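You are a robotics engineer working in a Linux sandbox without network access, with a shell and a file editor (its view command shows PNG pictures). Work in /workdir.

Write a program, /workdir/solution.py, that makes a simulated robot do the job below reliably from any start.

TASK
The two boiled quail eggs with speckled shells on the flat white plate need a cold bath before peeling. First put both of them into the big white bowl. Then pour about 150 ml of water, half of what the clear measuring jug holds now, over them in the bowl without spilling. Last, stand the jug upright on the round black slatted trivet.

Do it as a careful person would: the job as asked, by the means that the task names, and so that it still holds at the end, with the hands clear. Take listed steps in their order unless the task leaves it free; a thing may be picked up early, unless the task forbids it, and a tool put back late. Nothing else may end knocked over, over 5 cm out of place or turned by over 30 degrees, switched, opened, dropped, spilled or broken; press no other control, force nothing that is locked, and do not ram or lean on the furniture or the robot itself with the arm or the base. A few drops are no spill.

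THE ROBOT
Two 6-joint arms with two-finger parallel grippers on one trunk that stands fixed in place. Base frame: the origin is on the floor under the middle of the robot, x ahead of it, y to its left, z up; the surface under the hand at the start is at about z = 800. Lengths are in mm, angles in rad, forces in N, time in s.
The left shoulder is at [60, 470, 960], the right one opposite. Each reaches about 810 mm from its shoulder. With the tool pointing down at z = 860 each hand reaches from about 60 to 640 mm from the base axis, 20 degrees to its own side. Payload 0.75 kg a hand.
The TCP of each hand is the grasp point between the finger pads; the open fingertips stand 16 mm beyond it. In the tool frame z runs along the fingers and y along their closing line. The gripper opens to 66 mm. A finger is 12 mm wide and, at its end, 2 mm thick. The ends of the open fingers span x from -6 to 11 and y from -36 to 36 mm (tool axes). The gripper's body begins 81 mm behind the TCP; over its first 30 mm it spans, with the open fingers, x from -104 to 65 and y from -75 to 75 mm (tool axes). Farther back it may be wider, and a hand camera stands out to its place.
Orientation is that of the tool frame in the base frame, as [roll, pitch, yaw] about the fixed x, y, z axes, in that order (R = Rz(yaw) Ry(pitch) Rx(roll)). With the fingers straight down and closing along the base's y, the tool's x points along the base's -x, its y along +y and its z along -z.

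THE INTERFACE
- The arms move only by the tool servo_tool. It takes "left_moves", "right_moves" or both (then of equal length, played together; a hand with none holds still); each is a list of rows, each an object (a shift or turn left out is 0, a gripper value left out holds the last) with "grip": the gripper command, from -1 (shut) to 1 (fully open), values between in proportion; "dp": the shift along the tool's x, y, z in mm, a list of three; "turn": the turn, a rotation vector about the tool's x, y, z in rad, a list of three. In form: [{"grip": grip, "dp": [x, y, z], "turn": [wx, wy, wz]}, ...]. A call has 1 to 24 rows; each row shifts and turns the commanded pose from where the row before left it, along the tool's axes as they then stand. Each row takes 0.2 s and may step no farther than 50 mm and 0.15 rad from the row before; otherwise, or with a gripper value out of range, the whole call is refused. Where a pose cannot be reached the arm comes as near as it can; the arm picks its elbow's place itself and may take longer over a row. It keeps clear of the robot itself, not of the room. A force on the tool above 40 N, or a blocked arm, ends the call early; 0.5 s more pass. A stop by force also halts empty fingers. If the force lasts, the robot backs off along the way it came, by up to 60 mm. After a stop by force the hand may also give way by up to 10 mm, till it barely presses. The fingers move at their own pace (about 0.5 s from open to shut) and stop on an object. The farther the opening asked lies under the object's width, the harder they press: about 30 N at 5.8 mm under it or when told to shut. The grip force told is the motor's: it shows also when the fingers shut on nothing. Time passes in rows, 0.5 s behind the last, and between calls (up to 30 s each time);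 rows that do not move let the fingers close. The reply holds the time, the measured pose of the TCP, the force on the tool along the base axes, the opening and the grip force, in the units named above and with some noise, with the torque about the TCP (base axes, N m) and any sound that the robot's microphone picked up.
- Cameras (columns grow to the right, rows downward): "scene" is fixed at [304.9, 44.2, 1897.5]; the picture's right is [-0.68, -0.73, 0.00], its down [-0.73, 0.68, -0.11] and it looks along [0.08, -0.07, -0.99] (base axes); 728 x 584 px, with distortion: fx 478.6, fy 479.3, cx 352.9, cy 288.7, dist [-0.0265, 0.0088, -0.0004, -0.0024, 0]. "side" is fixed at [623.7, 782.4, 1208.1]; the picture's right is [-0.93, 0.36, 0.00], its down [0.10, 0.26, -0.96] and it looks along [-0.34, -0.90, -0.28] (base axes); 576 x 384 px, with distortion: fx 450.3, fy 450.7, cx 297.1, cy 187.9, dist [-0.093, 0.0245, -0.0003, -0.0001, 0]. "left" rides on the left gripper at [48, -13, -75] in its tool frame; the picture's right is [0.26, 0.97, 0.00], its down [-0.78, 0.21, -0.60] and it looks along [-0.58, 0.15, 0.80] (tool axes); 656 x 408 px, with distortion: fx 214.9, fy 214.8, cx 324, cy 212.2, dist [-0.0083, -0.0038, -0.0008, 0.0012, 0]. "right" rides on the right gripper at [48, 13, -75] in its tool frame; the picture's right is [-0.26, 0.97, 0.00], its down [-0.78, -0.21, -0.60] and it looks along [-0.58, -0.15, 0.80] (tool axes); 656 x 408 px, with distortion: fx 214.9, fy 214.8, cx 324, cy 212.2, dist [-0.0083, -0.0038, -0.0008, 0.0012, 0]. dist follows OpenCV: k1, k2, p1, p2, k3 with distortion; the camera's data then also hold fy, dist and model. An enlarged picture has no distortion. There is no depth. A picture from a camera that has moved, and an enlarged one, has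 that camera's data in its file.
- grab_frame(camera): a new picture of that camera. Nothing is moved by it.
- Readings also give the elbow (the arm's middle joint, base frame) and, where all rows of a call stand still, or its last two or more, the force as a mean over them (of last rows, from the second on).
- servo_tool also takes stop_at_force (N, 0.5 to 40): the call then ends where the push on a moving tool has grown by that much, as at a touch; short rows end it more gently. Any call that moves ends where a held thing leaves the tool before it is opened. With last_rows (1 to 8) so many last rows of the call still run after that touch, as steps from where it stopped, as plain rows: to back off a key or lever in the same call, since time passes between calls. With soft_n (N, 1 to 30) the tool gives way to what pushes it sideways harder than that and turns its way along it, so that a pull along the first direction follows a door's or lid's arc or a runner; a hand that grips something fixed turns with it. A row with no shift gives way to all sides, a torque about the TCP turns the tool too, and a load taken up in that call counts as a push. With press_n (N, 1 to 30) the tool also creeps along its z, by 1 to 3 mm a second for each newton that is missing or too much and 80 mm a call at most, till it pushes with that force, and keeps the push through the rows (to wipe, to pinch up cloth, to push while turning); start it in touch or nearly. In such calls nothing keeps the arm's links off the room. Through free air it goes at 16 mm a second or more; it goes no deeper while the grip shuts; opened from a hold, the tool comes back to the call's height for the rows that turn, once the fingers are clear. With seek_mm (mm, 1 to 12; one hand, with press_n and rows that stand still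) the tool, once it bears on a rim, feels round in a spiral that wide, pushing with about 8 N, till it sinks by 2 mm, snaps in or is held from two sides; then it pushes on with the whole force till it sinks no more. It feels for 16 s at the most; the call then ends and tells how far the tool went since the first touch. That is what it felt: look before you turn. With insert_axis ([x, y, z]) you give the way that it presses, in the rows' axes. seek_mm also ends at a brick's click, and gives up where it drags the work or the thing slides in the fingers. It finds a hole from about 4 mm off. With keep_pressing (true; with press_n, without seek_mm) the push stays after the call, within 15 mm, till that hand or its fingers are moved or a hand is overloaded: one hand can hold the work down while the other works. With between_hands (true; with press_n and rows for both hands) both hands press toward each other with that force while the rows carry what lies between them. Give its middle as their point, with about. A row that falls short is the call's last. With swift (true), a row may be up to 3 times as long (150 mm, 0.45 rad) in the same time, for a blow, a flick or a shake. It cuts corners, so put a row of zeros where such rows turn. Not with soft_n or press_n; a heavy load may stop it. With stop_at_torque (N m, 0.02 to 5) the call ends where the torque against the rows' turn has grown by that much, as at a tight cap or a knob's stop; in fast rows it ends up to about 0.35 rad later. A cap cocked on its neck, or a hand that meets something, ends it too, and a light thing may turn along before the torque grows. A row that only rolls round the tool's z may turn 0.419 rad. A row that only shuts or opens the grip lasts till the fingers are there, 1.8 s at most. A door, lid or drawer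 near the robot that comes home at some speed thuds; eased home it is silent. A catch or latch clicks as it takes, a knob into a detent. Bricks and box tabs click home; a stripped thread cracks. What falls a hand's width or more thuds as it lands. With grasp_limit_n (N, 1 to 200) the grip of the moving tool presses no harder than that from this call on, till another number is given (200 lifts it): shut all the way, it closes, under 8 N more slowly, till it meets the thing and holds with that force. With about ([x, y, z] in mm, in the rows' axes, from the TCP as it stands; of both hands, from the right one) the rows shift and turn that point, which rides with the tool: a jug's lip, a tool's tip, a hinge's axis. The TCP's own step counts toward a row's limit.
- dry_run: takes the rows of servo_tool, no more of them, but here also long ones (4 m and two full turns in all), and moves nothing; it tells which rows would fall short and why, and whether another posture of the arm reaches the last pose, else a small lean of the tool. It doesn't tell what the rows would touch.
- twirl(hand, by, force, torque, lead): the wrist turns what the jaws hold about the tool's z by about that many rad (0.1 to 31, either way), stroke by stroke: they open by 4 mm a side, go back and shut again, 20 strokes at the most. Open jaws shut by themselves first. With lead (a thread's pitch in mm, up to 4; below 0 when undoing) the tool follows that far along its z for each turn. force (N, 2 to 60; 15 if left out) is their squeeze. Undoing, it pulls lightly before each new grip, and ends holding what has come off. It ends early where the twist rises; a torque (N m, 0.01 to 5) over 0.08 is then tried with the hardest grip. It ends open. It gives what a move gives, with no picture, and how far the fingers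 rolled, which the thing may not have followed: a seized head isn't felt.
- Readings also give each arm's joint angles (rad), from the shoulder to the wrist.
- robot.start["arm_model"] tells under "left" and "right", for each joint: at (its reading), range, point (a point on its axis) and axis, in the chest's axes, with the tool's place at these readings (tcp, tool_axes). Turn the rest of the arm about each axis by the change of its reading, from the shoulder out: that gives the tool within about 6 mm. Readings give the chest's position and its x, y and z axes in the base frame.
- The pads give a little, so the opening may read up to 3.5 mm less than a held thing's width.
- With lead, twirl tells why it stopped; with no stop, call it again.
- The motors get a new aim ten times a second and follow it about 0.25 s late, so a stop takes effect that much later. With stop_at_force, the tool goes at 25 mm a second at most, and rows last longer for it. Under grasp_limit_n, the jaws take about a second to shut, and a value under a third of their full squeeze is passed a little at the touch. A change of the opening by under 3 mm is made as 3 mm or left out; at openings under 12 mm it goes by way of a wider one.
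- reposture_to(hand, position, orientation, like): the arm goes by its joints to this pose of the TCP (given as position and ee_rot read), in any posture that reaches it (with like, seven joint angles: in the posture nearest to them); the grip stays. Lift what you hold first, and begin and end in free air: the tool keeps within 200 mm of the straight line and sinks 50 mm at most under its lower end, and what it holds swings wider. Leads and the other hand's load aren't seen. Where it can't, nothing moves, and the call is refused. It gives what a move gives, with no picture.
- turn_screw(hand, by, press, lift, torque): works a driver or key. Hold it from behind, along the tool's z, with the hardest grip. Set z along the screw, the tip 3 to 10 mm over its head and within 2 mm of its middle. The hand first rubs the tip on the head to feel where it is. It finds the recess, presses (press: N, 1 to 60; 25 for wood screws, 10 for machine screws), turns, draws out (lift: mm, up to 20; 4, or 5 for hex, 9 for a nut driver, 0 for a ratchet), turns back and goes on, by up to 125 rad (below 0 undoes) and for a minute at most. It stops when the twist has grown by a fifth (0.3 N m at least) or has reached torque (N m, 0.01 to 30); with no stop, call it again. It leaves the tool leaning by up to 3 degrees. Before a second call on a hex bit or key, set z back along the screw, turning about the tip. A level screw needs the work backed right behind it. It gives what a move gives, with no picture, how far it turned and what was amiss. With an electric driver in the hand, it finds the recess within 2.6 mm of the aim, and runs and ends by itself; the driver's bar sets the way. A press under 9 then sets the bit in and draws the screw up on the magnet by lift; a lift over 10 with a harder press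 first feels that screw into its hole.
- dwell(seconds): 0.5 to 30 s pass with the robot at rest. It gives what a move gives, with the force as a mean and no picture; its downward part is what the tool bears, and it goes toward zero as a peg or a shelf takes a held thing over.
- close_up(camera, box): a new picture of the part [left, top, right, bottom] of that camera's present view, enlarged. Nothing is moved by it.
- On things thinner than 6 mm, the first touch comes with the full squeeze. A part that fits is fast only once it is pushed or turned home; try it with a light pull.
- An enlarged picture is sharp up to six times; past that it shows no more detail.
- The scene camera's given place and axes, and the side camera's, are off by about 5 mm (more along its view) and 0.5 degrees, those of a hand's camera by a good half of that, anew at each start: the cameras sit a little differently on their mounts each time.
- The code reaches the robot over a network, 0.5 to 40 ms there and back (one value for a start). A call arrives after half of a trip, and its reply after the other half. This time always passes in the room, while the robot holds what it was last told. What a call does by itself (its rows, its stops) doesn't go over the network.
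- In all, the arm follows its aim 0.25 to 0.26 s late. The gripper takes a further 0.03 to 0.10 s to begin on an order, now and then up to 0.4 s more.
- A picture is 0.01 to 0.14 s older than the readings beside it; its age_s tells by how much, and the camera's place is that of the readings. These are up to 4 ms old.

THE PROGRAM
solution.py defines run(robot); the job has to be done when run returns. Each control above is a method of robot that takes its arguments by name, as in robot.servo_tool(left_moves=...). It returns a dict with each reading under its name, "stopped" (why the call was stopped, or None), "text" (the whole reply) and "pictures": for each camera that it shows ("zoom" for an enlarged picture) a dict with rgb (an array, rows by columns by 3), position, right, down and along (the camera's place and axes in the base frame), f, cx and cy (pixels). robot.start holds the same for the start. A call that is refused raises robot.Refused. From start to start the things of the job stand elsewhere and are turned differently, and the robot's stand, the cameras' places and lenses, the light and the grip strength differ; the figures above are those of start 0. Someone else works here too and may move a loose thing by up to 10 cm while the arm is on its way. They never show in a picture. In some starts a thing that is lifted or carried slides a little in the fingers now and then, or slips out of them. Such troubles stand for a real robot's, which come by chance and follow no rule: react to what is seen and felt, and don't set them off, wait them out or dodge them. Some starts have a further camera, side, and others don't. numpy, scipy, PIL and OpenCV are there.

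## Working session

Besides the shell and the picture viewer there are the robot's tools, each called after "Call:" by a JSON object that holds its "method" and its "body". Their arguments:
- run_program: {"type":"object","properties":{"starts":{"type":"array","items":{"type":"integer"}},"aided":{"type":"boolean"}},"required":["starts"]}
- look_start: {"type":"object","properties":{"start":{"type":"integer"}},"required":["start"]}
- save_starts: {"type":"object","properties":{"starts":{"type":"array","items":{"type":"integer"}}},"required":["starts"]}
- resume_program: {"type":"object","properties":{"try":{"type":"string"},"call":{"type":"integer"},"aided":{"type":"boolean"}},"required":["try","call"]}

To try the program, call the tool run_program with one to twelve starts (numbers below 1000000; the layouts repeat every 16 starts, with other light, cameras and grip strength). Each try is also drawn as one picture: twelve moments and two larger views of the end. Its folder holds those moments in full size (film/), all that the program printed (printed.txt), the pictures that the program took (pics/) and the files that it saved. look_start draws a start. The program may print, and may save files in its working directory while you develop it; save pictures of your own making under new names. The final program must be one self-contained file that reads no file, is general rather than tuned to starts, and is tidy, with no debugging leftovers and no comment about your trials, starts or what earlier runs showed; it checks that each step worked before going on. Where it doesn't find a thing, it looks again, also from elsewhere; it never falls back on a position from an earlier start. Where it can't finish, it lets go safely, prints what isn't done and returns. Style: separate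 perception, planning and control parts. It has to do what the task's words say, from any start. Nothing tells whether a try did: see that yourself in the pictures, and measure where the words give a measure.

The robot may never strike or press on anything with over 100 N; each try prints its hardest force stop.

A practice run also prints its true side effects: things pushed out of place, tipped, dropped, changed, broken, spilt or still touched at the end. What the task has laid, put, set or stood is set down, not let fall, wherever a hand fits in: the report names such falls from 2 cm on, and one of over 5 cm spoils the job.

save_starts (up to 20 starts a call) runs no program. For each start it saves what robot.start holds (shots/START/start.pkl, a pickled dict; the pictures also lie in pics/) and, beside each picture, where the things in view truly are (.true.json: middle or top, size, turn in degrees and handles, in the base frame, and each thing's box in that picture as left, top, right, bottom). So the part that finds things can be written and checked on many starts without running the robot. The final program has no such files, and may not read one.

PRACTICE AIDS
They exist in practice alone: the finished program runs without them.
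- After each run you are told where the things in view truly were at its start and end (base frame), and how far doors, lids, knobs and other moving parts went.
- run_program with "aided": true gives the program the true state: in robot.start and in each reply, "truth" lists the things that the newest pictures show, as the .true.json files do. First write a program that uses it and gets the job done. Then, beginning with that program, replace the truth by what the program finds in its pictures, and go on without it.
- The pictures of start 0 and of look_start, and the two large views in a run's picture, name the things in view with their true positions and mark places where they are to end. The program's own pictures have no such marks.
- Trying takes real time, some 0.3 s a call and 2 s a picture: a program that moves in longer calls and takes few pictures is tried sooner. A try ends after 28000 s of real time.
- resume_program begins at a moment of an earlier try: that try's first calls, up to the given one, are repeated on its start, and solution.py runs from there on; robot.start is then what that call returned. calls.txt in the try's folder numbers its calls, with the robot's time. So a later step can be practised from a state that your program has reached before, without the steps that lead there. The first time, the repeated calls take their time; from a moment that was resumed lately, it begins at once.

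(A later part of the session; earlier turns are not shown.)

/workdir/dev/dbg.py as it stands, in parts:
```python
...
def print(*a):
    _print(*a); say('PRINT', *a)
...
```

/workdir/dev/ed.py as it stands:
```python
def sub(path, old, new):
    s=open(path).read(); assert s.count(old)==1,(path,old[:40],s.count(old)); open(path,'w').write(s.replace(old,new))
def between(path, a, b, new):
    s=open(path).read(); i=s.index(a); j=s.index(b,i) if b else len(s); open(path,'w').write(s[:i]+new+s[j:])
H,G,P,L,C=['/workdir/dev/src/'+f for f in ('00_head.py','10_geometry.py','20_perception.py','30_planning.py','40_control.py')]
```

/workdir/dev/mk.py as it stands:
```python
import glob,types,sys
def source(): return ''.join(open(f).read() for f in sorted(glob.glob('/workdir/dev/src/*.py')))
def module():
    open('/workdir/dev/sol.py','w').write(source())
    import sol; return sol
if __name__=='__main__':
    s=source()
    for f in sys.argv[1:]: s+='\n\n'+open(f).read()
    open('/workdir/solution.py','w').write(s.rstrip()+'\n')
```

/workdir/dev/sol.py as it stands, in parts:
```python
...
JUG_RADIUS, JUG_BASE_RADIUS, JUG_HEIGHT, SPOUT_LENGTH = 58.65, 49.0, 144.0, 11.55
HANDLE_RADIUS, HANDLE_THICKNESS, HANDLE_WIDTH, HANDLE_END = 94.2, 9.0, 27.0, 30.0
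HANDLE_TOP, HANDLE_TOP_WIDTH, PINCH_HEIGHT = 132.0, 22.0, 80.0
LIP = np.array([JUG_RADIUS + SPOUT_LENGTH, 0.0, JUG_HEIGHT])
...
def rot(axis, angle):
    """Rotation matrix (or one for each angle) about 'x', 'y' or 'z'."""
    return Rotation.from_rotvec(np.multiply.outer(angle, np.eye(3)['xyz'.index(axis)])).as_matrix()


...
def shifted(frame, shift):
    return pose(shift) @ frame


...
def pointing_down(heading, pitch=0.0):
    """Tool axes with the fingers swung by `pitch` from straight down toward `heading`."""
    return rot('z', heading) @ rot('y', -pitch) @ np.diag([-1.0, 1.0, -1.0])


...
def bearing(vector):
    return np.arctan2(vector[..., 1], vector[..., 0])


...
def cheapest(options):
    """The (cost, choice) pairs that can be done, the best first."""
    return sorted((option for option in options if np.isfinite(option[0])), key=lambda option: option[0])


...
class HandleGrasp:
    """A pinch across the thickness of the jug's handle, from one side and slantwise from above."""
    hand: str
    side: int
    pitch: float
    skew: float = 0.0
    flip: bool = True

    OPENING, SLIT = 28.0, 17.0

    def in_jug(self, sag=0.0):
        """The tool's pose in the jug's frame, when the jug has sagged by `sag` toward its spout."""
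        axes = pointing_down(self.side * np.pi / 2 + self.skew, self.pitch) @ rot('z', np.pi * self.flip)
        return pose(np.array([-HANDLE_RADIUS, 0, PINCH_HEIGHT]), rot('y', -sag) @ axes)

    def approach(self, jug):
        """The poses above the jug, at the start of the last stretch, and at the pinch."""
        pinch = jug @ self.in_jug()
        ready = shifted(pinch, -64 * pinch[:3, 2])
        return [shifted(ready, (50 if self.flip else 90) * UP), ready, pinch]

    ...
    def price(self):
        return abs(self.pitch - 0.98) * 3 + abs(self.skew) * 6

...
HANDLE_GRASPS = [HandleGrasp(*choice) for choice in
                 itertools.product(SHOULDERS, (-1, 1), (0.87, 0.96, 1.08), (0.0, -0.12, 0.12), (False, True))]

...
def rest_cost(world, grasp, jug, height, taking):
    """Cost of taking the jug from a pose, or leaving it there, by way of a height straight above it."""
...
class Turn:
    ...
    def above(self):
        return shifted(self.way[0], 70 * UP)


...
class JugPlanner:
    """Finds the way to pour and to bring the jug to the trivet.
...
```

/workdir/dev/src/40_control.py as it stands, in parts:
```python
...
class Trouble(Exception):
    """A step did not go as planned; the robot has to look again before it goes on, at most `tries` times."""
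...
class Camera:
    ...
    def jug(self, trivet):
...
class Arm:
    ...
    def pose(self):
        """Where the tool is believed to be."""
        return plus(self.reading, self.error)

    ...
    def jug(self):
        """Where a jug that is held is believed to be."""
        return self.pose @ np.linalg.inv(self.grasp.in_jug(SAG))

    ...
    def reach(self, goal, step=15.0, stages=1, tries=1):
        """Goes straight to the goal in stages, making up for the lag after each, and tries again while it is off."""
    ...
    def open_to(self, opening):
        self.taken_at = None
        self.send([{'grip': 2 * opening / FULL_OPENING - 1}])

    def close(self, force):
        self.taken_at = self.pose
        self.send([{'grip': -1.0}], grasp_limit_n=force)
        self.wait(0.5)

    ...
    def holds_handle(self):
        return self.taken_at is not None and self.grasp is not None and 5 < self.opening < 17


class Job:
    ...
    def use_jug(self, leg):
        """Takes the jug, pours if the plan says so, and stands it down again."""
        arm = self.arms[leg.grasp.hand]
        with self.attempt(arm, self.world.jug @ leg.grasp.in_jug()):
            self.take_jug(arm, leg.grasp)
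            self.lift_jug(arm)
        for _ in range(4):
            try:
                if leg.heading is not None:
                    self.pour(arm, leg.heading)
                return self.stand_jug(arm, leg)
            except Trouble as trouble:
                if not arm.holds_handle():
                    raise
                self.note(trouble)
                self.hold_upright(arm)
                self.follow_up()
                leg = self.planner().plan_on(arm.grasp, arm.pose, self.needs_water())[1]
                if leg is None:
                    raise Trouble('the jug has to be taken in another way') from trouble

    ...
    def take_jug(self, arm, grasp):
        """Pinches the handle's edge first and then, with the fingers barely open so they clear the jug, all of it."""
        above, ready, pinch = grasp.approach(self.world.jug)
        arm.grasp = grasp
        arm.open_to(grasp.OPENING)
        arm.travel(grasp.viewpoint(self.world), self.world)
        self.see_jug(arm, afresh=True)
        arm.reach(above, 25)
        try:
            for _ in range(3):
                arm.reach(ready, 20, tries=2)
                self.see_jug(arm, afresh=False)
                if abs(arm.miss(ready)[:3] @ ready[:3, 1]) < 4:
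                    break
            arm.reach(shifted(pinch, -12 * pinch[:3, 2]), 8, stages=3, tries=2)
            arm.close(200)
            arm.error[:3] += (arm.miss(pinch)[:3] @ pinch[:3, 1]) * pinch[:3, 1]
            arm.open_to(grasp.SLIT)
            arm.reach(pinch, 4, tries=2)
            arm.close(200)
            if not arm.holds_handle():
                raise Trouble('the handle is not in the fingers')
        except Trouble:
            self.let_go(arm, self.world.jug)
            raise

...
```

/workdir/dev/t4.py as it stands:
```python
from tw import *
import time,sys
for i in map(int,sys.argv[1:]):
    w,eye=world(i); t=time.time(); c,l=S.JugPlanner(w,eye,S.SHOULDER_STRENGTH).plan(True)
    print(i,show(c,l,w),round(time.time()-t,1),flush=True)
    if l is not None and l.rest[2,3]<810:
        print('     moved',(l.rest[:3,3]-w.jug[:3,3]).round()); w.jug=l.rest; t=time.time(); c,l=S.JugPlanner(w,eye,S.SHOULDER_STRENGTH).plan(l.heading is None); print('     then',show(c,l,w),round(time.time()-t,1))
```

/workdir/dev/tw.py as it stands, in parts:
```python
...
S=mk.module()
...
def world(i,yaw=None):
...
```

View /workdir/dev/m.png

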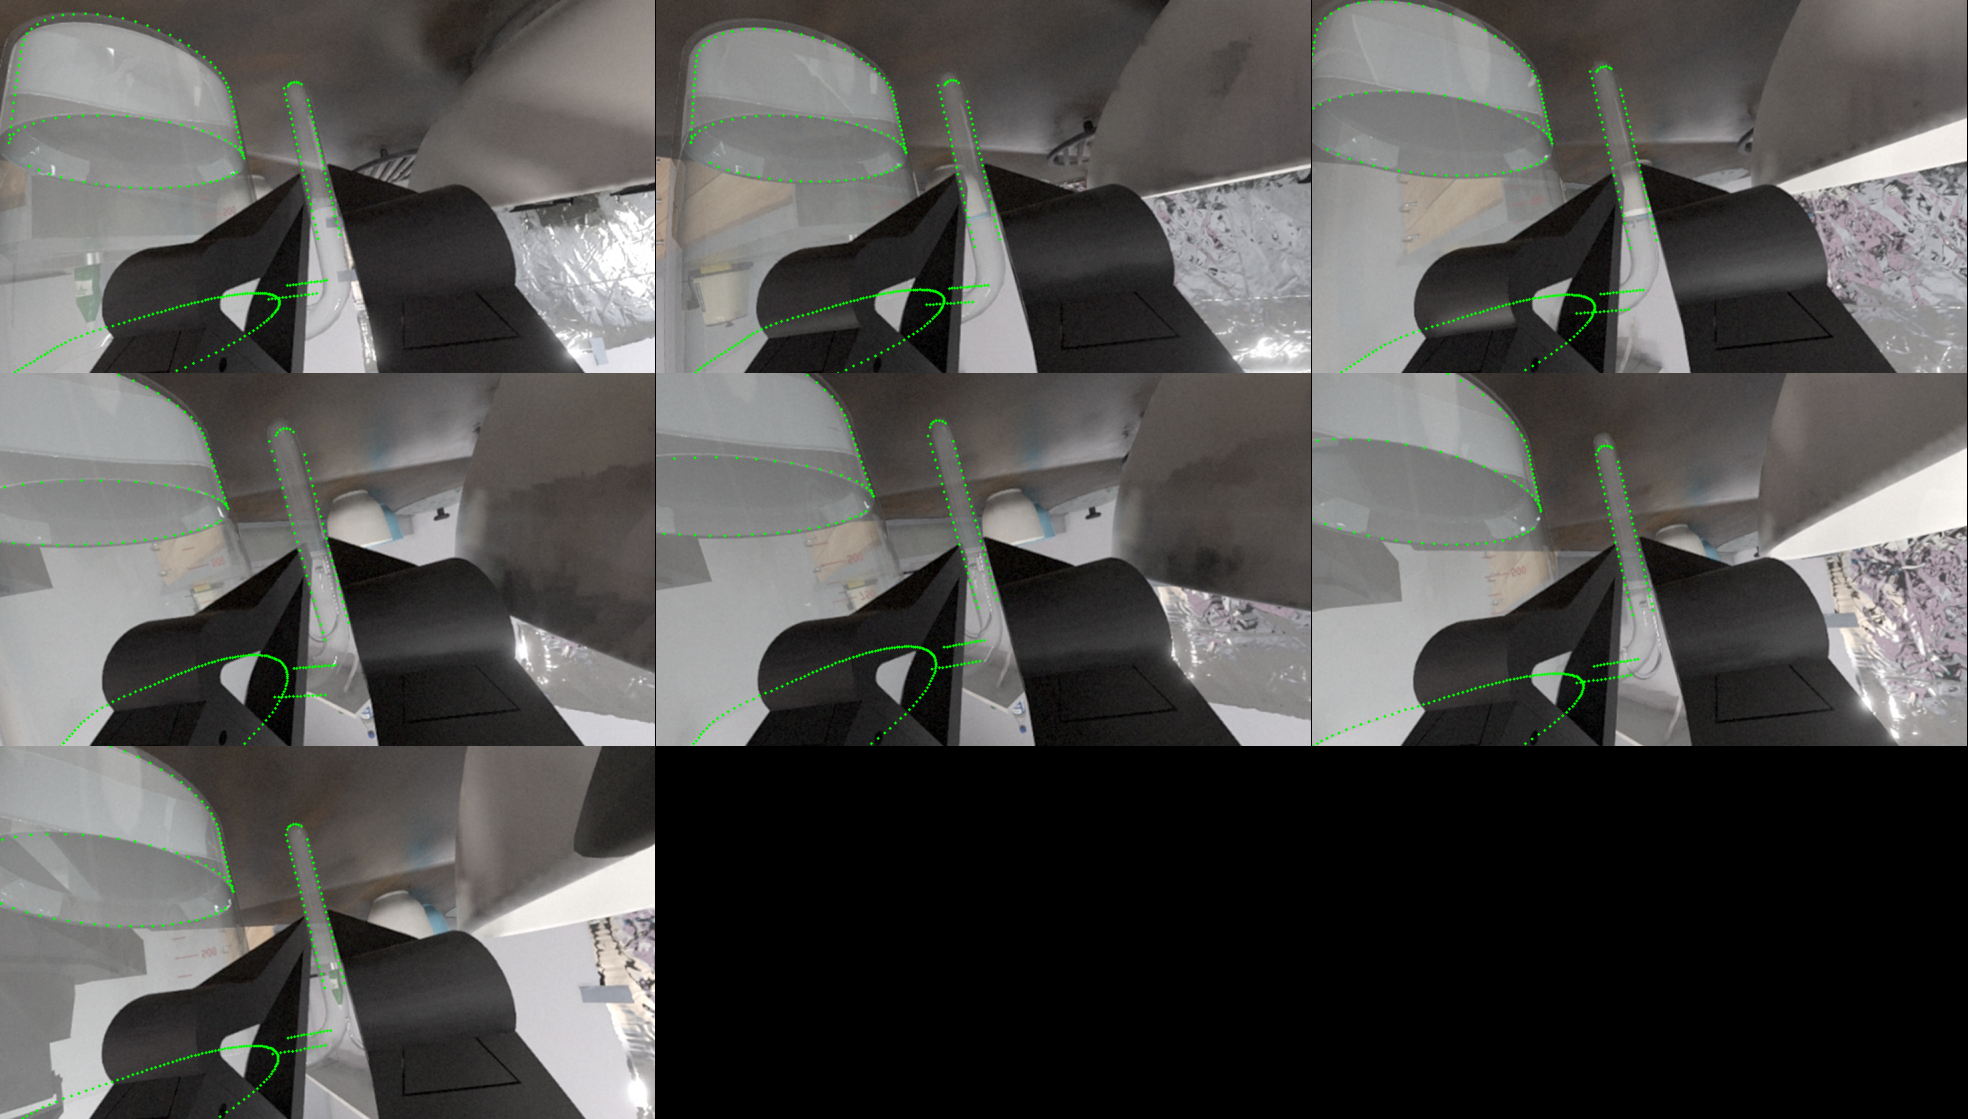

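```bash
cd /workdir/dev; cat > e8.py <<'E'
from ed import *
sub(H,'= 94.2, 9.0, 27.0, 30.0','= 95.0, 9.0, 27.0, 30.0'); sub(H,'= 132.0, 22.0, 80.0','= 132.0, 22.0, 96.0')
sub(L,'''    """A pinch across the thickness of the jug's handle, from one side and slantwise from above."""
''','''    """A pinch across the thickness of the jug's handle, from one side and slantwise from above.

    The fingers get in only until the gripper's rail meets the jug's rim. So the pinch lies as high as the handle's
    top allows, and `skew` swings the rail away from the jug.
    """
''')
between(L,"        axes = pointing_down(self.side * np.pi / 2 + self.skew","\n    def approach",'''        axes = pointing_down(self.side * (np.pi / 2 - self.skew), self.pitch) @ rot('z', np.pi * self.flip)
        return pose((-HANDLE_RADIUS, 0, PINCH_HEIGHT + 33 * (self.pitch - 0.96)), rot('y', -sag) @ axes)
''')
sub(L,"abs(self.pitch - 0.98) * 3 + abs(self.skew) * 6","3 * abs(self.pitch - 0.98) + 55 * (self.skew - 0.12) ** 2")
sub(L,"(0.0, -0.12, 0.12), (False, True))]","(0.12, 0.0, -0.1), (False, True))]")
between(C,'            arm.open_to(grasp.SLIT)\n','            if not arm.holds_handle():\n                raise Trouble(\'the handle is not','''            for depth in (0, 6):
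                arm.open_to(grasp.SLIT)
                arm.reach(shifted(pinch, depth * pinch[:3, 2]), 4, tries=2)
                arm.close(200)
                if arm.opening > HANDLE_THICKNESS - 0.2:
                    break
''')
E
python e8.py; grep -n "def take_jug" -A32 src/40_control.py; (timeout 560 python t4.py 0 1 2 3 4 5 6 7 > a.txt 2>&1 &) ; timeout 560 python t4.py 8 9 10 11 12 13 14 15 > b.txt 2>&1; sleep 25; cat a.txt b.txt
```

```text
504:    def take_jug(self, arm, grasp):
505-        """Pinches the handle's edge first and then, with the fingers barely open so they clear the jug, all of it."""
506-        above, ready, pinch = grasp.approach(self.world.jug)
507-        arm.grasp = grasp
508-        arm.open_to(grasp.OPENING)
509-        arm.travel(grasp.viewpoint(self.world), self.world)
510-        self.see_jug(arm, afresh=True)
511-        arm.reach(above, 25)
512-        try:
513-            for _ in range(3):
514-                arm.reach(ready, 20, tries=2)
515-                self.see_jug(arm, afresh=False)
516-                if abs(arm.miss(ready)[:3] @ ready[:3, 1]) < 4:
517-                    break
518-            arm.reach(shifted(pinch, -12 * pinch[:3, 2]), 8, stages=3, tries=2)
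519-            arm.close(200)
520-            arm.error[:3] += (arm.miss(pinch)[:3] @ pinch[:3, 1]) * pinch[:3, 1]
521-            for depth in (0, 6):
522-                arm.open_to(grasp.SLIT)
523-                arm.reach(shifted(pinch, depth * pinch[:3, 2]), 4, tries=2)
524-                arm.close(200)
525-                if arm.opening > HANDLE_THICKNESS - 0.2:
526-                    break
527-            if not arm.holds_handle():
528-                raise Trouble('the handle is not in the fingers')
529-        except Trouble:
530-            self.let_go(arm, self.world.jug)
531-            raise
532-
533-    def lift_jug(self, arm):
534-        jug = self.world.jug
535-        arm.lag = np.array([0, 0, 12.0, 0, 0, 0])
536-        arm.reach(lifted(arm.grasp, jug, jug[2, 3] + 35), 6)
0 cost 1.81 right side 1 pitch 0.87 skew 0.12 flip True pour 15 restyaw -10 off 0 h 935.0 0.2
1 cost 5.19 right side 1 pitch 0.96 skew 0.12 flip False pour None restyaw 0 off 306 h 935.0 17.1
     moved [ 1. 69.  0.]
     then cost 2.04 left side -1 pitch 0.87 skew 0.12 flip False pour -15 restyaw 70 off 0 h 873.0 0.6
2 cost 2.38 right side -1 pitch 0.87 skew 0.12 flip False pour 75 restyaw 70 off 0 h 935.0 0.4
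3 cost 1.78 right side 1 pitch 0.87 skew 0.12 flip False pour 15 restyaw -10 off 0 h 935.0 0.7
4 cost 1.20 right side -1 pitch 0.87 skew 0.12 flip False pour 135 restyaw 60 off 0 h 935.0 0.8
8 cost 1.07 right side -1 pitch 0.87 skew 0.12 flip False pour 90 restyaw 50 off 0 h 935.0 1.0
9 cost 3.74 right side 1 pitch 1.08 skew 0.0 flip True pour 15 restyaw 0 off 0 h 935.0 2.0
10 cost 1.73 right side -1 pitch 0.96 skew 0.12 flip False pour 75 restyaw 50 off 0 h 935.0 0.9
11 cost 1.62 right side 1 pitch 0.87 skew 0.12 flip False pour -30 restyaw 10 off 0 h 935.0 1.9
12 cost 5.14 right side 1 pitch 1.08 skew -0.1 flip True pour 30 restyaw -10 off 0 h 873.0 1.8
13 cost 5.03 right side 1 pitch 0.96 skew 0.12 flip False pour None restyaw 0 off 384 h 935.0 16.8
     moved [ 7. 98.  0.]
     then cost 1.55 left side -1 pitch 0.96 skew 0.12 flip False pour -15 restyaw 20 off 0 h 935.0 0.5
14 cost 0.65 right side -1 pitch 0.96 skew 0.12 flip False pour 90 restyaw 80 off 0 h 935.0 1.1
15 cost 0.63 right side -1 pitch 0.96 skew 0.12 flip False pour 90 restyaw 80 off 0 h 935.0 1.1
```

```bash
cd /workdir/dev; sleep 20; cat a.txt | tail -5; cat tw.py; python - <<'E'
from tw import *
for i in (9,12,5):
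    w,eye=world(i); print(i,'jug',w.jug[:3,3].round(),round(np.degrees(S.bearing(w.jug[:3,0]))),'bowl',w.bowl.round())
    P=S.JugPlanner(w,eye,S.SHOULDER_STRENGTH)
    for c,g in S.cheapest((S.rest_cost(w,g,w.jug,S.CARRY_HEIGHT,True)+g.price(),g) for g in S.HANDLE_GRASPS)[:8]: print('  ',round(c,2),round(g.price(),2),g, len(P.pours(g)), len(P.trivet_rests(g)))
E
```

```text
5 cost 7.44 right side -1 pitch 0.96 skew 0.12 flip False pour 135 restyaw 30 off 362 h 935.0 37.4
     moved [ 3. 60.  0.]
     then cost 2.75 left side -1 pitch 1.08 skew 0.12 flip False pour None restyaw 0 off 0 h 935.0 1.3
6 cost 1.48 right side -1 pitch 0.87 skew 0.12 flip False pour 75 restyaw 60 off 0 h 935.0 2.0
7 cost 1.28 right side 1 pitch 0.87 skew 0.12 flip False pour -15 restyaw 20 off 0 h 935.0 1.4
import pickle,numpy as np,mk
S=mk.module()
TR=pickle.load(open('/workdir/dev/truth.pkl','rb'))
CUP={1:(530,-140),3:(580,-290),5:(530,-190),13:(530,-140)}
PL={3:(430,250),6:(380,100),10:(380,100)}
def world(i,yaw=None):
    T=TR[i]['T']; j=T['measuring jug'][0]; y=np.radians(j['yaw'] if yaw is None else yaw)
    c=np.array(j['centre'])-15*S.direction(y)
    cup=T['cup of peas'][0]['centre'][:2] if 'cup of peas' in T else CUP[i]
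    pl=T['side plate'][0]['centre'] if 'side plate' in T else PL[i]
    w=S.World(bowl=S.at_height(T['serving bowl'][0]['centre'],S.BOWL_RIM),plate=S.at_height(pl,S.PLATE_RIM),trivet=S.at_height(T['trivet'][0]['centre'],818),
      jug=S.pose(S.at_height(c,800),S.rot('z',y+np.pi)),cups=[S.at_height(cup,874),S.at_height(np.add(cup,[125,-45]),874)],
      eggs=[S.Egg(np.array(e['centre']),np.radians(e['yaw'])) for e in T.get('quail egg',[])])
    return w,TR[i]['eye']
def show(cost,leg,w):
    if leg is None: return 'NONE'
    if isinstance(leg,S.Turn): return f'cost {cost:.2f} TURN {leg.hand} {len(leg.way)*5-5}'
    g=leg.grasp
    return f"cost {cost:.2f} {g.hand} side {g.side} pitch {g.pitch} skew {g.skew} flip {g.flip} pour {None if leg.heading is None else round(np.degrees(leg.heading))} restyaw {np.degrees(S.bearing(leg.rest[:3,0])):.0f} off {S.span(leg.rest[:3,3],w.trivet):.0f} h {leg.height}"
9 jug [ 375. -247.  800.] -31 bowl [370.  60. 898.]
   2.14 1.09 HandleGrasp(hand='right', side=1, pitch=1.08, skew=0.0, flip=True) 3 15
   2.65 1.09 HandleGrasp(hand='right', side=1, pitch=1.08, skew=0.0, flip=False) 3 17
   3.0 2.72 HandleGrasp(hand='right', side=1, pitch=0.96, skew=-0.1, flip=False) 3 14
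   3.0 2.72 HandleGrasp(hand='right', side=1, pitch=0.96, skew=-0.1, flip=True) 3 14
   3.3 2.96 HandleGrasp(hand='right', side=1, pitch=1.08, skew=-0.1, flip=True) 3 16
   3.31 2.96 HandleGrasp(hand='right', side=1, pitch=1.08, skew=-0.1, flip=False) 3 12
   3.38 2.99 HandleGrasp(hand='right', side=1, pitch=0.87, skew=-0.1, flip=False) 3 5
   3.38 2.99 HandleGrasp(hand='right', side=1, pitch=0.87, skew=-0.1, flip=True) 3 7
12 jug [ 354. -183.  800.] -23 bowl [370.  60. 898.]
   2.23 1.12 HandleGrasp(hand='left', side=-1, pitch=0.87, skew=0.0, flip=True) 3 16
   2.58 0.85 HandleGrasp(hand='left', side=-1, pitch=0.96, skew=0.0, flip=True) 3 15
   3.09 2.72 HandleGrasp(hand='right', side=1, pitch=0.96, skew=-0.1, flip=True) 3 10
   3.09 2.72 HandleGrasp(hand='right', side=1, pitch=0.96, skew=-0.1, flip=False) 3 11
   3.37 2.96 HandleGrasp(hand='right', side=1, pitch=1.08, skew=-0.1, flip=False) 3 13
   3.38 2.96 HandleGrasp(hand='right', side=1, pitch=1.08, skew=-0.1, flip=True) 3 15
   3.45 2.99 HandleGrasp(hand='right', side=1, pitch=0.87, skew=-0.1, flip=False) 3 4
   3.45 2.99 HandleGrasp(hand='right', side=1, pitch=0.87, skew=-0.1, flip=True) 3 4
5 jug [ 355. -161.  800.] 167 bowl [370. 110. 898.]
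   0.86 0.06 HandleGrasp(hand='right', side=-1, pitch=0.96, skew=0.12, flip=False) 4 0
   0.87 0.3 HandleGrasp(hand='right', side=-1, pitch=1.08, skew=0.12, flip=False) 3 0
   1.09 0.33 HandleGrasp(hand='right', side=-1, pitch=0.87, skew=0.12, flip=True) 0 0
   1.13 0.06 HandleGrasp(hand='right', side=-1, pitch=0.96, skew=0.12, flip=True) 1 0
   1.28 0.33 HandleGrasp(hand='right', side=-1, pitch=0.87, skew=0.12, flip=False) 3 0
   1.53 0.85 HandleGrasp(hand='right', side=-1, pitch=0.96, skew=0.0, flip=False) 4 0
   1.59 1.09 HandleGrasp(hand='right', side=-1, pitch=1.08, skew=0.0, flip=False) 3 0
   1.78 1.12 HandleGrasp(hand='right', side=-1, pitch=0.87, skew=0.0, flip=True) 1 0
```

```bash
cd /workdir/dev; timeout 550 python fake.py 7 0,yaw 7,lift 7,pourstall,trivet,shallow 4,bowl 2>&1 | cut -c1-200 | tail -30; python mk.py dbg.py
```

```text
   calls 138 pics 71 water 152 held [False, False] 9 s
== 7 {'lift': 1}
   egg let go [382. -60. 823.] from bowl 23
   egg let go [358. -20. 823.] from bowl 23
   FAULT lift
Looking again, because the right arm was stopped.
   jug let go [ 339. -310.  800.] gap 0
   jug let go [ 598. -108.  818.] gap 0
Done, with about 152 of 300 ml in the bowl.
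   calls 155 pics 72 water 152 held [False, False] 5 s
== 7 {'pourstall': 1, 'trivet': 1, 'shallow': 1}
   egg let go [382. -60. 823.] from bowl 23
   egg let go [358. -20. 823.] from bowl 23
   FAULT shallow
   jug let go [ 339. -310.  800.] gap 0
   FAULT pourstall
Looking again, because the right arm was stopped.
   FAULT trivet
Looking again, because something has been moved.
   jug let go [ 568. -173.  818.] gap 0
Done, with about 152 of 300 ml in the bowl.
   calls 132 pics 72 water 152 held [False, False] 3 s
== 4 {'bowl': 1}
   FAULT bowl
Looking again, because the dish is not under the hand.
   egg let go [ 438. -107.  823.] from bowl 32
   egg let go [429. -62. 830.] from bowl 20
   jug let go [ 621. -143.  818.] gap 0
Done, with about 152 of 300 ml in the bowl.
   calls 127 pics 67 water 152 held [False, False] 5 s
```

Call:
{"method": "run_program", "body": {"starts": [400,401,402,403,404,405,407,409,410,412,413,414]}}

```text
start 400: the program ran to its end; ended at 245 s after 183 calls; force stops 0; side effects: none; picture: runs/054_start400/film.png
truly, at the start (base frame, mm): quail egg middle [441.0, 195.0, 819.0], turned -128.0 degrees; serving bowl middle [363.0, -56.0, 850.0], turned 1.0 degrees; quail egg middle [364.0, 260.0, 819.0], turned 88.0 degrees; measuring jug middle [290.0, -310.0, 872.0], turned -90.0 degrees; trivet middle [651.0, -71.0, 809.0], turned -152.0 degrees; side plate middle [380.0, 200.0, 810.0], turned -90.0 degrees; cup of peas middle [530.0, -340.0, 838.0], turned -90.0 degrees; right burner knob middle [539.0, 332.0, 851.0], turned to 0.0 degrees (shut 0.0, open 160.0)
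truly, at the end (base frame, mm): quail egg middle [345.0, -51.0, 821.0], turned -9.0 degrees; serving bowl middle [363.0, -56.0, 850.0], turned 1.0 degrees; quail egg middle [378.0, -81.0, 821.0], turned -71.0 degrees; measuring jug middle [641.0, -63.0, 890.0], turned 173.0 degrees; trivet middle [651.0, -71.0, 809.0], turned -152.0 degrees
truly, parts that move: right burner knob turns from 0 (shut) to 160 (open) degrees: 0 at the start, 0 to 0 on the way, 0 at the end; top counter unit drawer slides from 0 (shut) to 475 (open) mm: 0 at the start, 0 to 0 on the way, 0 at the end; second counter unit drawer slides from 0 (shut) to 475 (open) mm: 0 at the start, 0 to 0 on the way, 0 at the end; dial turns from 0 (shut) to 355 (open) degrees: 0 at the start, 0 to 0 on the way, 0 at the end
Done, with about 149 of 312 ml in the bowl.

start 401: the program ran to its end; ended at 315 s after 222 calls; force stops 0; side effects: none; picture: runs/054_start401/film.png
truly, at the start (base frame, mm): quail egg middle [402.0, 376.0, 819.0], turned -61.0 degrees; serving bowl middle [370.0, 160.0, 850.0], turned -90.0 degrees; quail egg middle [340.0, 392.0, 819.0], turned -142.0 degrees; measuring jug middle [359.0, -106.0, 872.0], turned 118.0 degrees; trivet middle [616.0, 128.0, 809.0], turned -1.0 degrees; side plate middle [380.0, 400.0, 810.0], turned -90.0 degrees
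truly, at the end (base frame, mm): quail egg middle [356.0, 145.0, 821.0], turned 135.0 degrees; serving bowl middle [370.0, 160.0, 850.0], turned -90.0 degrees; quail egg middle [375.0, 180.0, 821.0], turned -72.0 degrees; measuring jug middle [593.0, 124.0, 890.0], turned -115.0 degrees; trivet middle [616.0, 128.0, 809.0], turned -1.0 degrees
truly, parts that move: right burner knob turns from 0 (shut) to 160 (open) degrees: 0 at the start, 0 to 0 on the way, 0 at the end; top counter unit drawer slides from 0 (shut) to 475 (open) mm: 0 at the start, 0 to 0 on the way, 0 at the end; second counter unit drawer slides from 0 (shut) to 475 (open) mm: 0 at the start, 0 to 0 on the way, 0 at the end; dial turns from 0 (shut) to 355 (open) degrees: 0 at the start, 0 to 0 on the way, 0 at the end
Done, with about 154 of 289 ml in the bowl.

start 402: the program ran to its end; ended at 232 s after 178 calls; force stops 0; side effects: none; picture: runs/054_start402/film.png
truly, at the start (base frame, mm): quail egg middle [407.0, 80.0, 819.0], turned 60.0 degrees; serving bowl middle [370.0, -140.0, 850.0], turned -90.0 degrees; quail egg middle [343.0, 127.0, 819.0], turned -122.0 degrees; measuring jug middle [337.0, -384.0, 872.0], turned -104.0 degrees; trivet middle [638.0, -173.0, 809.0], turned -49.0 degrees; side plate middle [380.0, 100.0, 810.0], turned -90.0 degrees; right burner knob middle [539.0, 232.0, 851.0], turned to 0.0 degrees (shut 0.0, open 160.0); cup of peas middle [530.0, -440.0, 838.0], turned -90.0 degrees
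truly, at the end (base frame, mm): quail egg middle [400.0, -144.0, 821.0], turned 23.0 degrees; serving bowl middle [370.0, -140.0, 850.0], turned -90.0 degrees; quail egg middle [346.0, -130.0, 821.0], turned -138.0 degrees; measuring jug middle [615.0, -160.0, 890.0], turned -180.0 degrees; trivet middle [638.0, -173.0, 809.0], turned -49.0 degrees
truly, parts that move: right burner knob turns from 0 (shut) to 160 (open) degrees: 0 at the start, 0 to 0 on the way, 0 at the end; top counter unit drawer slides from 0 (shut) to 475 (open) mm: 0 at the start, 0 to 0 on the way, 0 at the end; second counter unit drawer slides from 0 (shut) to 475 (open) mm: 0 at the start, 0 to 0 on the way, 0 at the end; dial turns from 0 (shut) to 355 (open) degrees: 0 at the start, 0 to 0 on the way, 0 at the end
Done, with about 152 of 295 ml in the bowl.

start 403: the program ran to its end; ended at 219 s after 170 calls; force stops 0; side effects: none; picture: runs/054_start403/film.png
truly, at the start (base frame, mm): quail egg middle [486.0, 242.0, 819.0], turned -40.0 degrees; serving bowl middle [420.0, 10.0, 850.0], turned -90.0 degrees; quail egg middle [390.0, 213.0, 819.0], turned 86.0 degrees; measuring jug middle [396.0, -295.0, 872.0], turned 46.0 degrees; trivet middle [674.0, -79.0, 809.0], turned 8.0 degrees; side plate middle [430.0, 250.0, 810.0], turned -90.0 degrees
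truly, at the end (base frame, mm): quail egg middle [406.0, 27.0, 821.0], turned -66.0 degrees; serving bowl middle [420.0, 10.0, 850.0], turned -90.0 degrees; quail egg middle [435.0, -8.0, 821.0], turned 136.0 degrees; measuring jug middle [668.0, -61.0, 890.0], turned 154.0 degrees; trivet middle [674.0, -79.0, 809.0], turned 8.0 degrees
truly, parts that move: right burner knob turns from 0 (shut) to 160 (open) degrees: 0 at the start, 0 to 0 on the way, 0 at the end; top counter unit drawer slides from 0 (shut) to 475 (open) mm: 0 at the start, 0 to 0 on the way, 0 at the end; second counter unit drawer slides from 0 (shut) to 475 (open) mm: 0 at the start, 0 to 0 on the way, 0 at the end; dial turns from 0 (shut) to 355 (open) degrees: 0 at the start, 0 to 0 on the way, 0 at the end
Done, with about 154 of 300 ml in the bowl.

start 404: the program ran to its end; ended at 219 s after 170 calls; force stops 0; side effects: none; picture: runs/054_start404/film.png
truly, at the start (base frame, mm): quail egg middle [392.0, 219.0, 819.0], turned -23.0 degrees; serving bowl middle [370.0, -40.0, 850.0], turned -90.0 degrees; quail egg middle [389.0, 155.0, 819.0], turned -176.0 degrees; measuring jug middle [333.0, -348.0, 872.0], turned -69.0 degrees; trivet middle [621.0, -143.0, 809.0], turned 76.0 degrees; side plate middle [380.0, 200.0, 810.0], turned -90.0 degrees; right burner knob middle [539.0, 332.0, 851.0], turned to 0.0 degrees (shut 0.0, open 160.0); cup of peas middle [530.0, -340.0, 838.0], turned -90.0 degrees
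truly, at the end (base frame, mm): quail egg middle [379.0, -72.0, 821.0], turned -59.0 degrees; serving bowl middle [370.0, -40.0, 850.0], turned -90.0 degrees; quail egg middle [356.0, -19.0, 821.0], turned -93.0 degrees; measuring jug middle [625.0, -149.0, 890.0], turned -117.0 degrees; trivet middle [621.0, -143.0, 809.0], turned 76.0 degrees
truly, parts that move: right burner knob turns from 0 (shut) to 160 (open) degrees: 0 at the start, 0 to 0 on the way, 0 at the end; top counter unit drawer slides from 0 (shut) to 475 (open) mm: 0 at the start, 0 to 0 on the way, 0 at the end; second counter unit drawer slides from 0 (shut) to 475 (open) mm: 0 at the start, 0 to 0 on the way, 0 at the end; dial turns from 0 (shut) to 355 (open) degrees: 0 at the start, 0 to 0 on the way, 0 at the end
Done, with about 156 of 285 ml in the bowl.

start 405: the program ran to its end; ended at 336 s after 225 calls; force stops 0; side effects: none; picture: runs/054_start405/film.png
truly, at the start (base frame, mm): quail egg middle [428.0, 355.0, 819.0], turned -76.0 degrees; serving bowl middle [370.0, 110.0, 850.0], turned -90.0 degrees; quail egg middle [358.0, 334.0, 819.0], turned 119.0 degrees; measuring jug middle [370.0, -164.0, 872.0], turned -13.0 degrees; trivet middle [659.0, 102.0, 809.0], turned 96.0 degrees; side plate middle [380.0, 350.0, 810.0], turned -90.0 degrees; right burner knob middle [539.0, 482.0, 851.0], turned to 0.0 degrees (shut 0.0, open 160.0)
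truly, at the end (base frame, mm): quail egg middle [370.0, 131.0, 821.0], turned 103.0 degrees; serving bowl middle [370.0, 110.0, 850.0], turned -90.0 degrees; quail egg middle [353.0, 90.0, 821.0], turned -48.0 degrees; measuring jug middle [634.0, 86.0, 890.0], turned 179.0 degrees; trivet middle [659.0, 102.0, 809.0], turned 95.0 degrees
truly, parts that move: right burner knob turns from 0 (shut) to 160 (open) degrees: 0 at the start, 0 to 0 on the way, 0 at the end; top counter unit drawer slides from 0 (shut) to 475 (open) mm: 0 at the start, 0 to 0 on the way, 0 at the end; second counter unit drawer slides from 0 (shut) to 475 (open) mm: 0 at the start, 0 to 0 on the way, 0 at the end; dial turns from 0 (shut) to 355 (open) degrees: 0 at the start, 0 to 0 on the way, 0 at the end
Done, with about 153 of 305 ml in the bowl.

start 407: the program ran to its end; ended at 370 s after 277 calls; force stops 0; side effects: none; picture: runs/054_start407/film.png
truly, at the start (base frame, mm): quail egg middle [379.0, 195.0, 819.0], turned -173.0 degrees; serving bowl middle [370.0, -40.0, 850.0], turned -90.0 degrees; quail egg middle [327.0, 177.0, 819.0], turned -141.0 degrees; measuring jug middle [336.0, -295.0, 872.0], turned 100.0 degrees; trivet middle [598.0, -108.0, 809.0], turned -1.0 degrees; side plate middle [380.0, 200.0, 810.0], turned -90.0 degrees; right burner knob middle [539.0, 332.0, 851.0], turned to 0.0 degrees (shut 0.0, open 160.0); cup of peas middle [530.0, -340.0, 838.0], turned -90.0 degrees
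truly, at the end (base frame, mm): quail egg middle [387.0, -69.0, 821.0], turned -70.0 degrees; serving bowl middle [370.0, -40.0, 850.0], turned -90.0 degrees; quail egg middle [352.0, -22.0, 821.0], turned 121.0 degrees; measuring jug middle [594.0, -121.0, 890.0], turned -88.0 degrees; trivet middle [598.0, -108.0, 809.0], turned -1.0 degrees
truly, parts that move: right burner knob turns from 0 (shut) to 160 (open) degrees: 0 at the start, 0 to 0 on the way, 0 at the end; top counter unit drawer slides from 0 (shut) to 475 (open) mm: 0 at the start, 0 to 0 on the way, 0 at the end; second counter unit drawer slides from 0 (shut) to 475 (open) mm: 0 at the start, 0 to 0 on the way, 0 at the end; dial turns from 0 (shut) to 355 (open) degrees: 0 at the start, 0 to 0 on the way, 0 at the end
Looking again, because the jug is not to be seen where it was.
Looking again, because the right arm was stopped.
Looking again, because the bowl is not seen to fill.
Done, with about 150 of 303 ml in the bowl.

start 409: the program ran to its end; ended at 275 s after 197 calls; force stops 0; side effects: none; picture: runs/054_start409/film.png
truly, at the start (base frame, mm): quail egg middle [325.0, 271.0, 819.0], turned -81.0 degrees; serving bowl middle [370.0, 60.0, 850.0], turned -90.0 degrees; quail egg middle [394.0, 243.0, 819.0], turned 32.0 degrees; measuring jug middle [362.0, -239.0, 872.0], turned 149.0 degrees; trivet middle [620.0, 20.0, 809.0], turned 0.0 degrees; side plate middle [380.0, 300.0, 810.0], turned -90.0 degrees; cup of peas middle [530.0, -240.0, 838.0], turned -90.0 degrees; right burner knob middle [539.0, 432.0, 851.0], turned to 0.0 degrees (shut 0.0, open 160.0)
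truly, at the end (base frame, mm): quail egg middle [354.0, 37.0, 821.0], turned -54.0 degrees; serving bowl middle [370.0, 58.0, 850.0], turned -96.0 degrees; quail egg middle [376.0, 83.0, 821.0], turned 81.0 degrees; measuring jug middle [596.0, 33.0, 890.0], turned 175.0 degrees; trivet middle [620.0, 20.0, 809.0], turned 0.0 degrees
truly, parts that move: right burner knob turns from 0 (shut) to 160 (open) degrees: 0 at the start, 0 to 0 on the way, 0 at the end; top counter unit drawer slides from 0 (shut) to 475 (open) mm: 0 at the start, 0 to 0 on the way, 0 at the end; second counter unit drawer slides from 0 (shut) to 475 (open) mm: 0 at the start, 0 to 0 on the way, 0 at the end; dial turns from 0 (shut) to 355 (open) degrees: 0 at the start, 0 to 0 on the way, 0 at the end
Looking again, because the jug is not to be seen where it was.
Done, with about 155 of 288 ml in the bowl.

start 410: the program ran to its end; ended at 242 s after 184 calls; force stops 0; side effects: none; picture: runs/054_start410/film.png
truly, at the start (base frame, mm): quail egg middle [363.0, 50.0, 819.0], turned -19.0 degrees; serving bowl middle [370.0, -140.0, 850.0], turned -90.0 degrees; quail egg middle [381.0, 140.0, 819.0], turned 51.0 degrees; measuring jug middle [370.0, -455.0, 872.0], turned -91.0 degrees; trivet middle [694.0, -188.0, 809.0], turned -65.0 degrees; side plate middle [380.0, 100.0, 810.0], turned -90.0 degrees; cup of peas middle [530.0, -440.0, 838.0], turned -90.0 degrees; right burner knob middle [539.0, 232.0, 851.0], turned to 0.0 degrees (shut 0.0, open 160.0); cup of sweetcorn middle [655.0, -485.0, 838.0], turned -90.0 degrees
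truly, at the end (base frame, mm): quail egg middle [388.0, -161.0, 821.0], turned 28.0 degrees; serving bowl middle [370.0, -140.0, 850.0], turned -90.0 degrees; quail egg middle [350.0, -137.0, 821.0], turned 29.0 degrees; measuring jug middle [685.0, -197.0, 890.0], turned -117.0 degrees; trivet middle [694.0, -188.0, 809.0], turned -65.0 degrees
truly, parts that move: right burner knob turns from 0 (shut) to 160 (open) degrees: 0 at the start, 0 to 0 on the way, 0 at the end; second counter unit drawer slides from 0 (shut) to 475 (open) mm: 0 at the start, 0 to 0 on the way, 0 at the end; dial turns from 0 (shut) to 355 (open) degrees: 0 at the start, 0 to 0 on the way, 0 at the end
Done, with about 148 of 293 ml in the bowl.

start 412: the program ran to its end; ended at 235 s after 175 calls; force stops 0; side effects: none; picture: runs/054_start412/film.png
truly, at the start (base frame, mm): quail egg middle [426.0, 300.0, 819.0], turned -48.0 degrees; serving bowl middle [370.0, 60.0, 850.0], turned -90.0 degrees; quail egg middle [359.0, 248.0, 819.0], turned 81.0 degrees; measuring jug middle [340.0, -177.0, 872.0], turned 157.0 degrees; trivet middle [631.0, 22.0, 809.0], turned 84.0 degrees; side plate middle [380.0, 300.0, 810.0], turned -90.0 degrees; right burner knob middle [539.0, 432.0, 851.0], turned to 0.0 degrees (shut 0.0, open 160.0); cup of peas middle [530.0, -240.0, 838.0], turned -90.0 degrees
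truly, at the end (base frame, mm): quail egg middle [351.0, 41.0, 821.0], turned -50.0 degrees; serving bowl middle [370.0, 60.0, 850.0], turned -90.0 degrees; quail egg middle [375.0, 87.0, 821.0], turned 96.0 degrees; measuring jug middle [627.0, 29.0, 890.0], turned 180.0 degrees; trivet middle [631.0, 22.0, 809.0], turned 84.0 degrees
truly, parts that move: right burner knob turns from 0 (shut) to 160 (open) degrees: 0 at the start, 0 to 0 on the way, 0 at the end; top counter unit drawer slides from 0 (shut) to 475 (open) mm: 0 at the start, 0 to 0 on the way, 0 at the end; second counter unit drawer slides from 0 (shut) to 475 (open) mm: 0 at the start, 0 to 0 on the way, 0 at the end; dial turns from 0 (shut) to 355 (open) degrees: 0 at the start, 0 to 0 on the way, 0 at the end
Done, with about 148 of 303 ml in the bowl.

start 413: the program ran to its end; ended at 463 s after 279 calls; force stops 0; side effects: none; picture: runs/054_start413/film.png
truly, at the start (base frame, mm): quail egg middle [434.0, 427.0, 819.0], turned 1.0 degrees; serving bowl middle [370.0, 150.0, 850.0], turned -178.0 degrees; quail egg middle [377.0, 384.0, 819.0], turned 136.0 degrees; measuring jug middle [352.0, -144.0, 872.0], turned 77.0 degrees; trivet middle [692.0, 124.0, 809.0], turned -33.0 degrees; side plate middle [380.0, 400.0, 810.0], turned -90.0 degrees
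truly, at the end (base frame, mm): quail egg middle [368.0, 177.0, 821.0], turned 92.0 degrees; serving bowl middle [370.0, 150.0, 850.0], turned -178.0 degrees; quail egg middle [357.0, 135.0, 821.0], turned -45.0 degrees; measuring jug middle [683.0, 111.0, 890.0], turned -159.0 degrees; trivet middle [692.0, 124.0, 809.0], turned -33.0 degrees
truly, parts that move: right burner knob turns from 0 (shut) to 160 (open) degrees: 0 at the start, 0 to 0 on the way, 0 at the end; top counter unit drawer slides from 0 (shut) to 475 (open) mm: 0 at the start, 0 to 0 on the way, 0 at the end; second counter unit drawer slides from 0 (shut) to 475 (open) mm: 0 at the start, 0 to 0 on the way, 0 at the end; dial turns from 0 (shut) to 355 (open) degrees: 0 at the start, 0 to 0 on the way, 0 at the end
Looking again, because the right arm was stopped.
Done, with about 147 of 280 ml in the bowl.

start 414: the program ran to its end; ended at 222 s after 169 calls; force stops 0; side effects: none; picture: runs/054_start414/film.png
truly, at the start (base frame, mm): quail egg middle [359.0, 246.0, 819.0], turned -91.0 degrees; serving bowl middle [370.0, -40.0, 850.0], turned -90.0 degrees; quail egg middle [355.0, 197.0, 819.0], turned 29.0 degrees; measuring jug middle [335.0, -298.0, 872.0], turned -137.0 degrees; trivet middle [687.0, -101.0, 809.0], turned -77.0 degrees; side plate middle [380.0, 200.0, 810.0], turned -90.0 degrees; right burner knob middle [539.0, 332.0, 851.0], turned to 0.0 degrees (shut 0.0, open 160.0); cup of peas middle [530.0, -340.0, 838.0], turned -90.0 degrees
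truly, at the end (base frame, mm): quail egg middle [392.0, -64.0, 821.0], turned 129.0 degrees; serving bowl middle [370.0, -40.0, 850.0], turned -90.0 degrees; quail egg middle [353.0, -22.0, 821.0], turned 120.0 degrees; measuring jug middle [700.0, -114.0, 890.0], turned -56.0 degrees; trivet middle [687.0, -101.0, 809.0], turned -77.0 degrees
truly, parts that move: right burner knob turns from 0 (shut) to 160 (open) degrees: 0 at the start, 0 to 0 on the way, 0 at the end; top counter unit drawer slides from 0 (shut) to 475 (open) mm: 0 at the start, 0 to 0 on the way, 0 at the end; second counter unit drawer slides from 0 (shut) to 475 (open) mm: 0 at the start, 0 to 0 on the way, 0 at the end; dial turns from 0 (shut) to 355 (open) degrees: 0 at the start, 0 to 0 on the way, 0 at the end
Done, with about 155 of 289 ml in the bowl.
```

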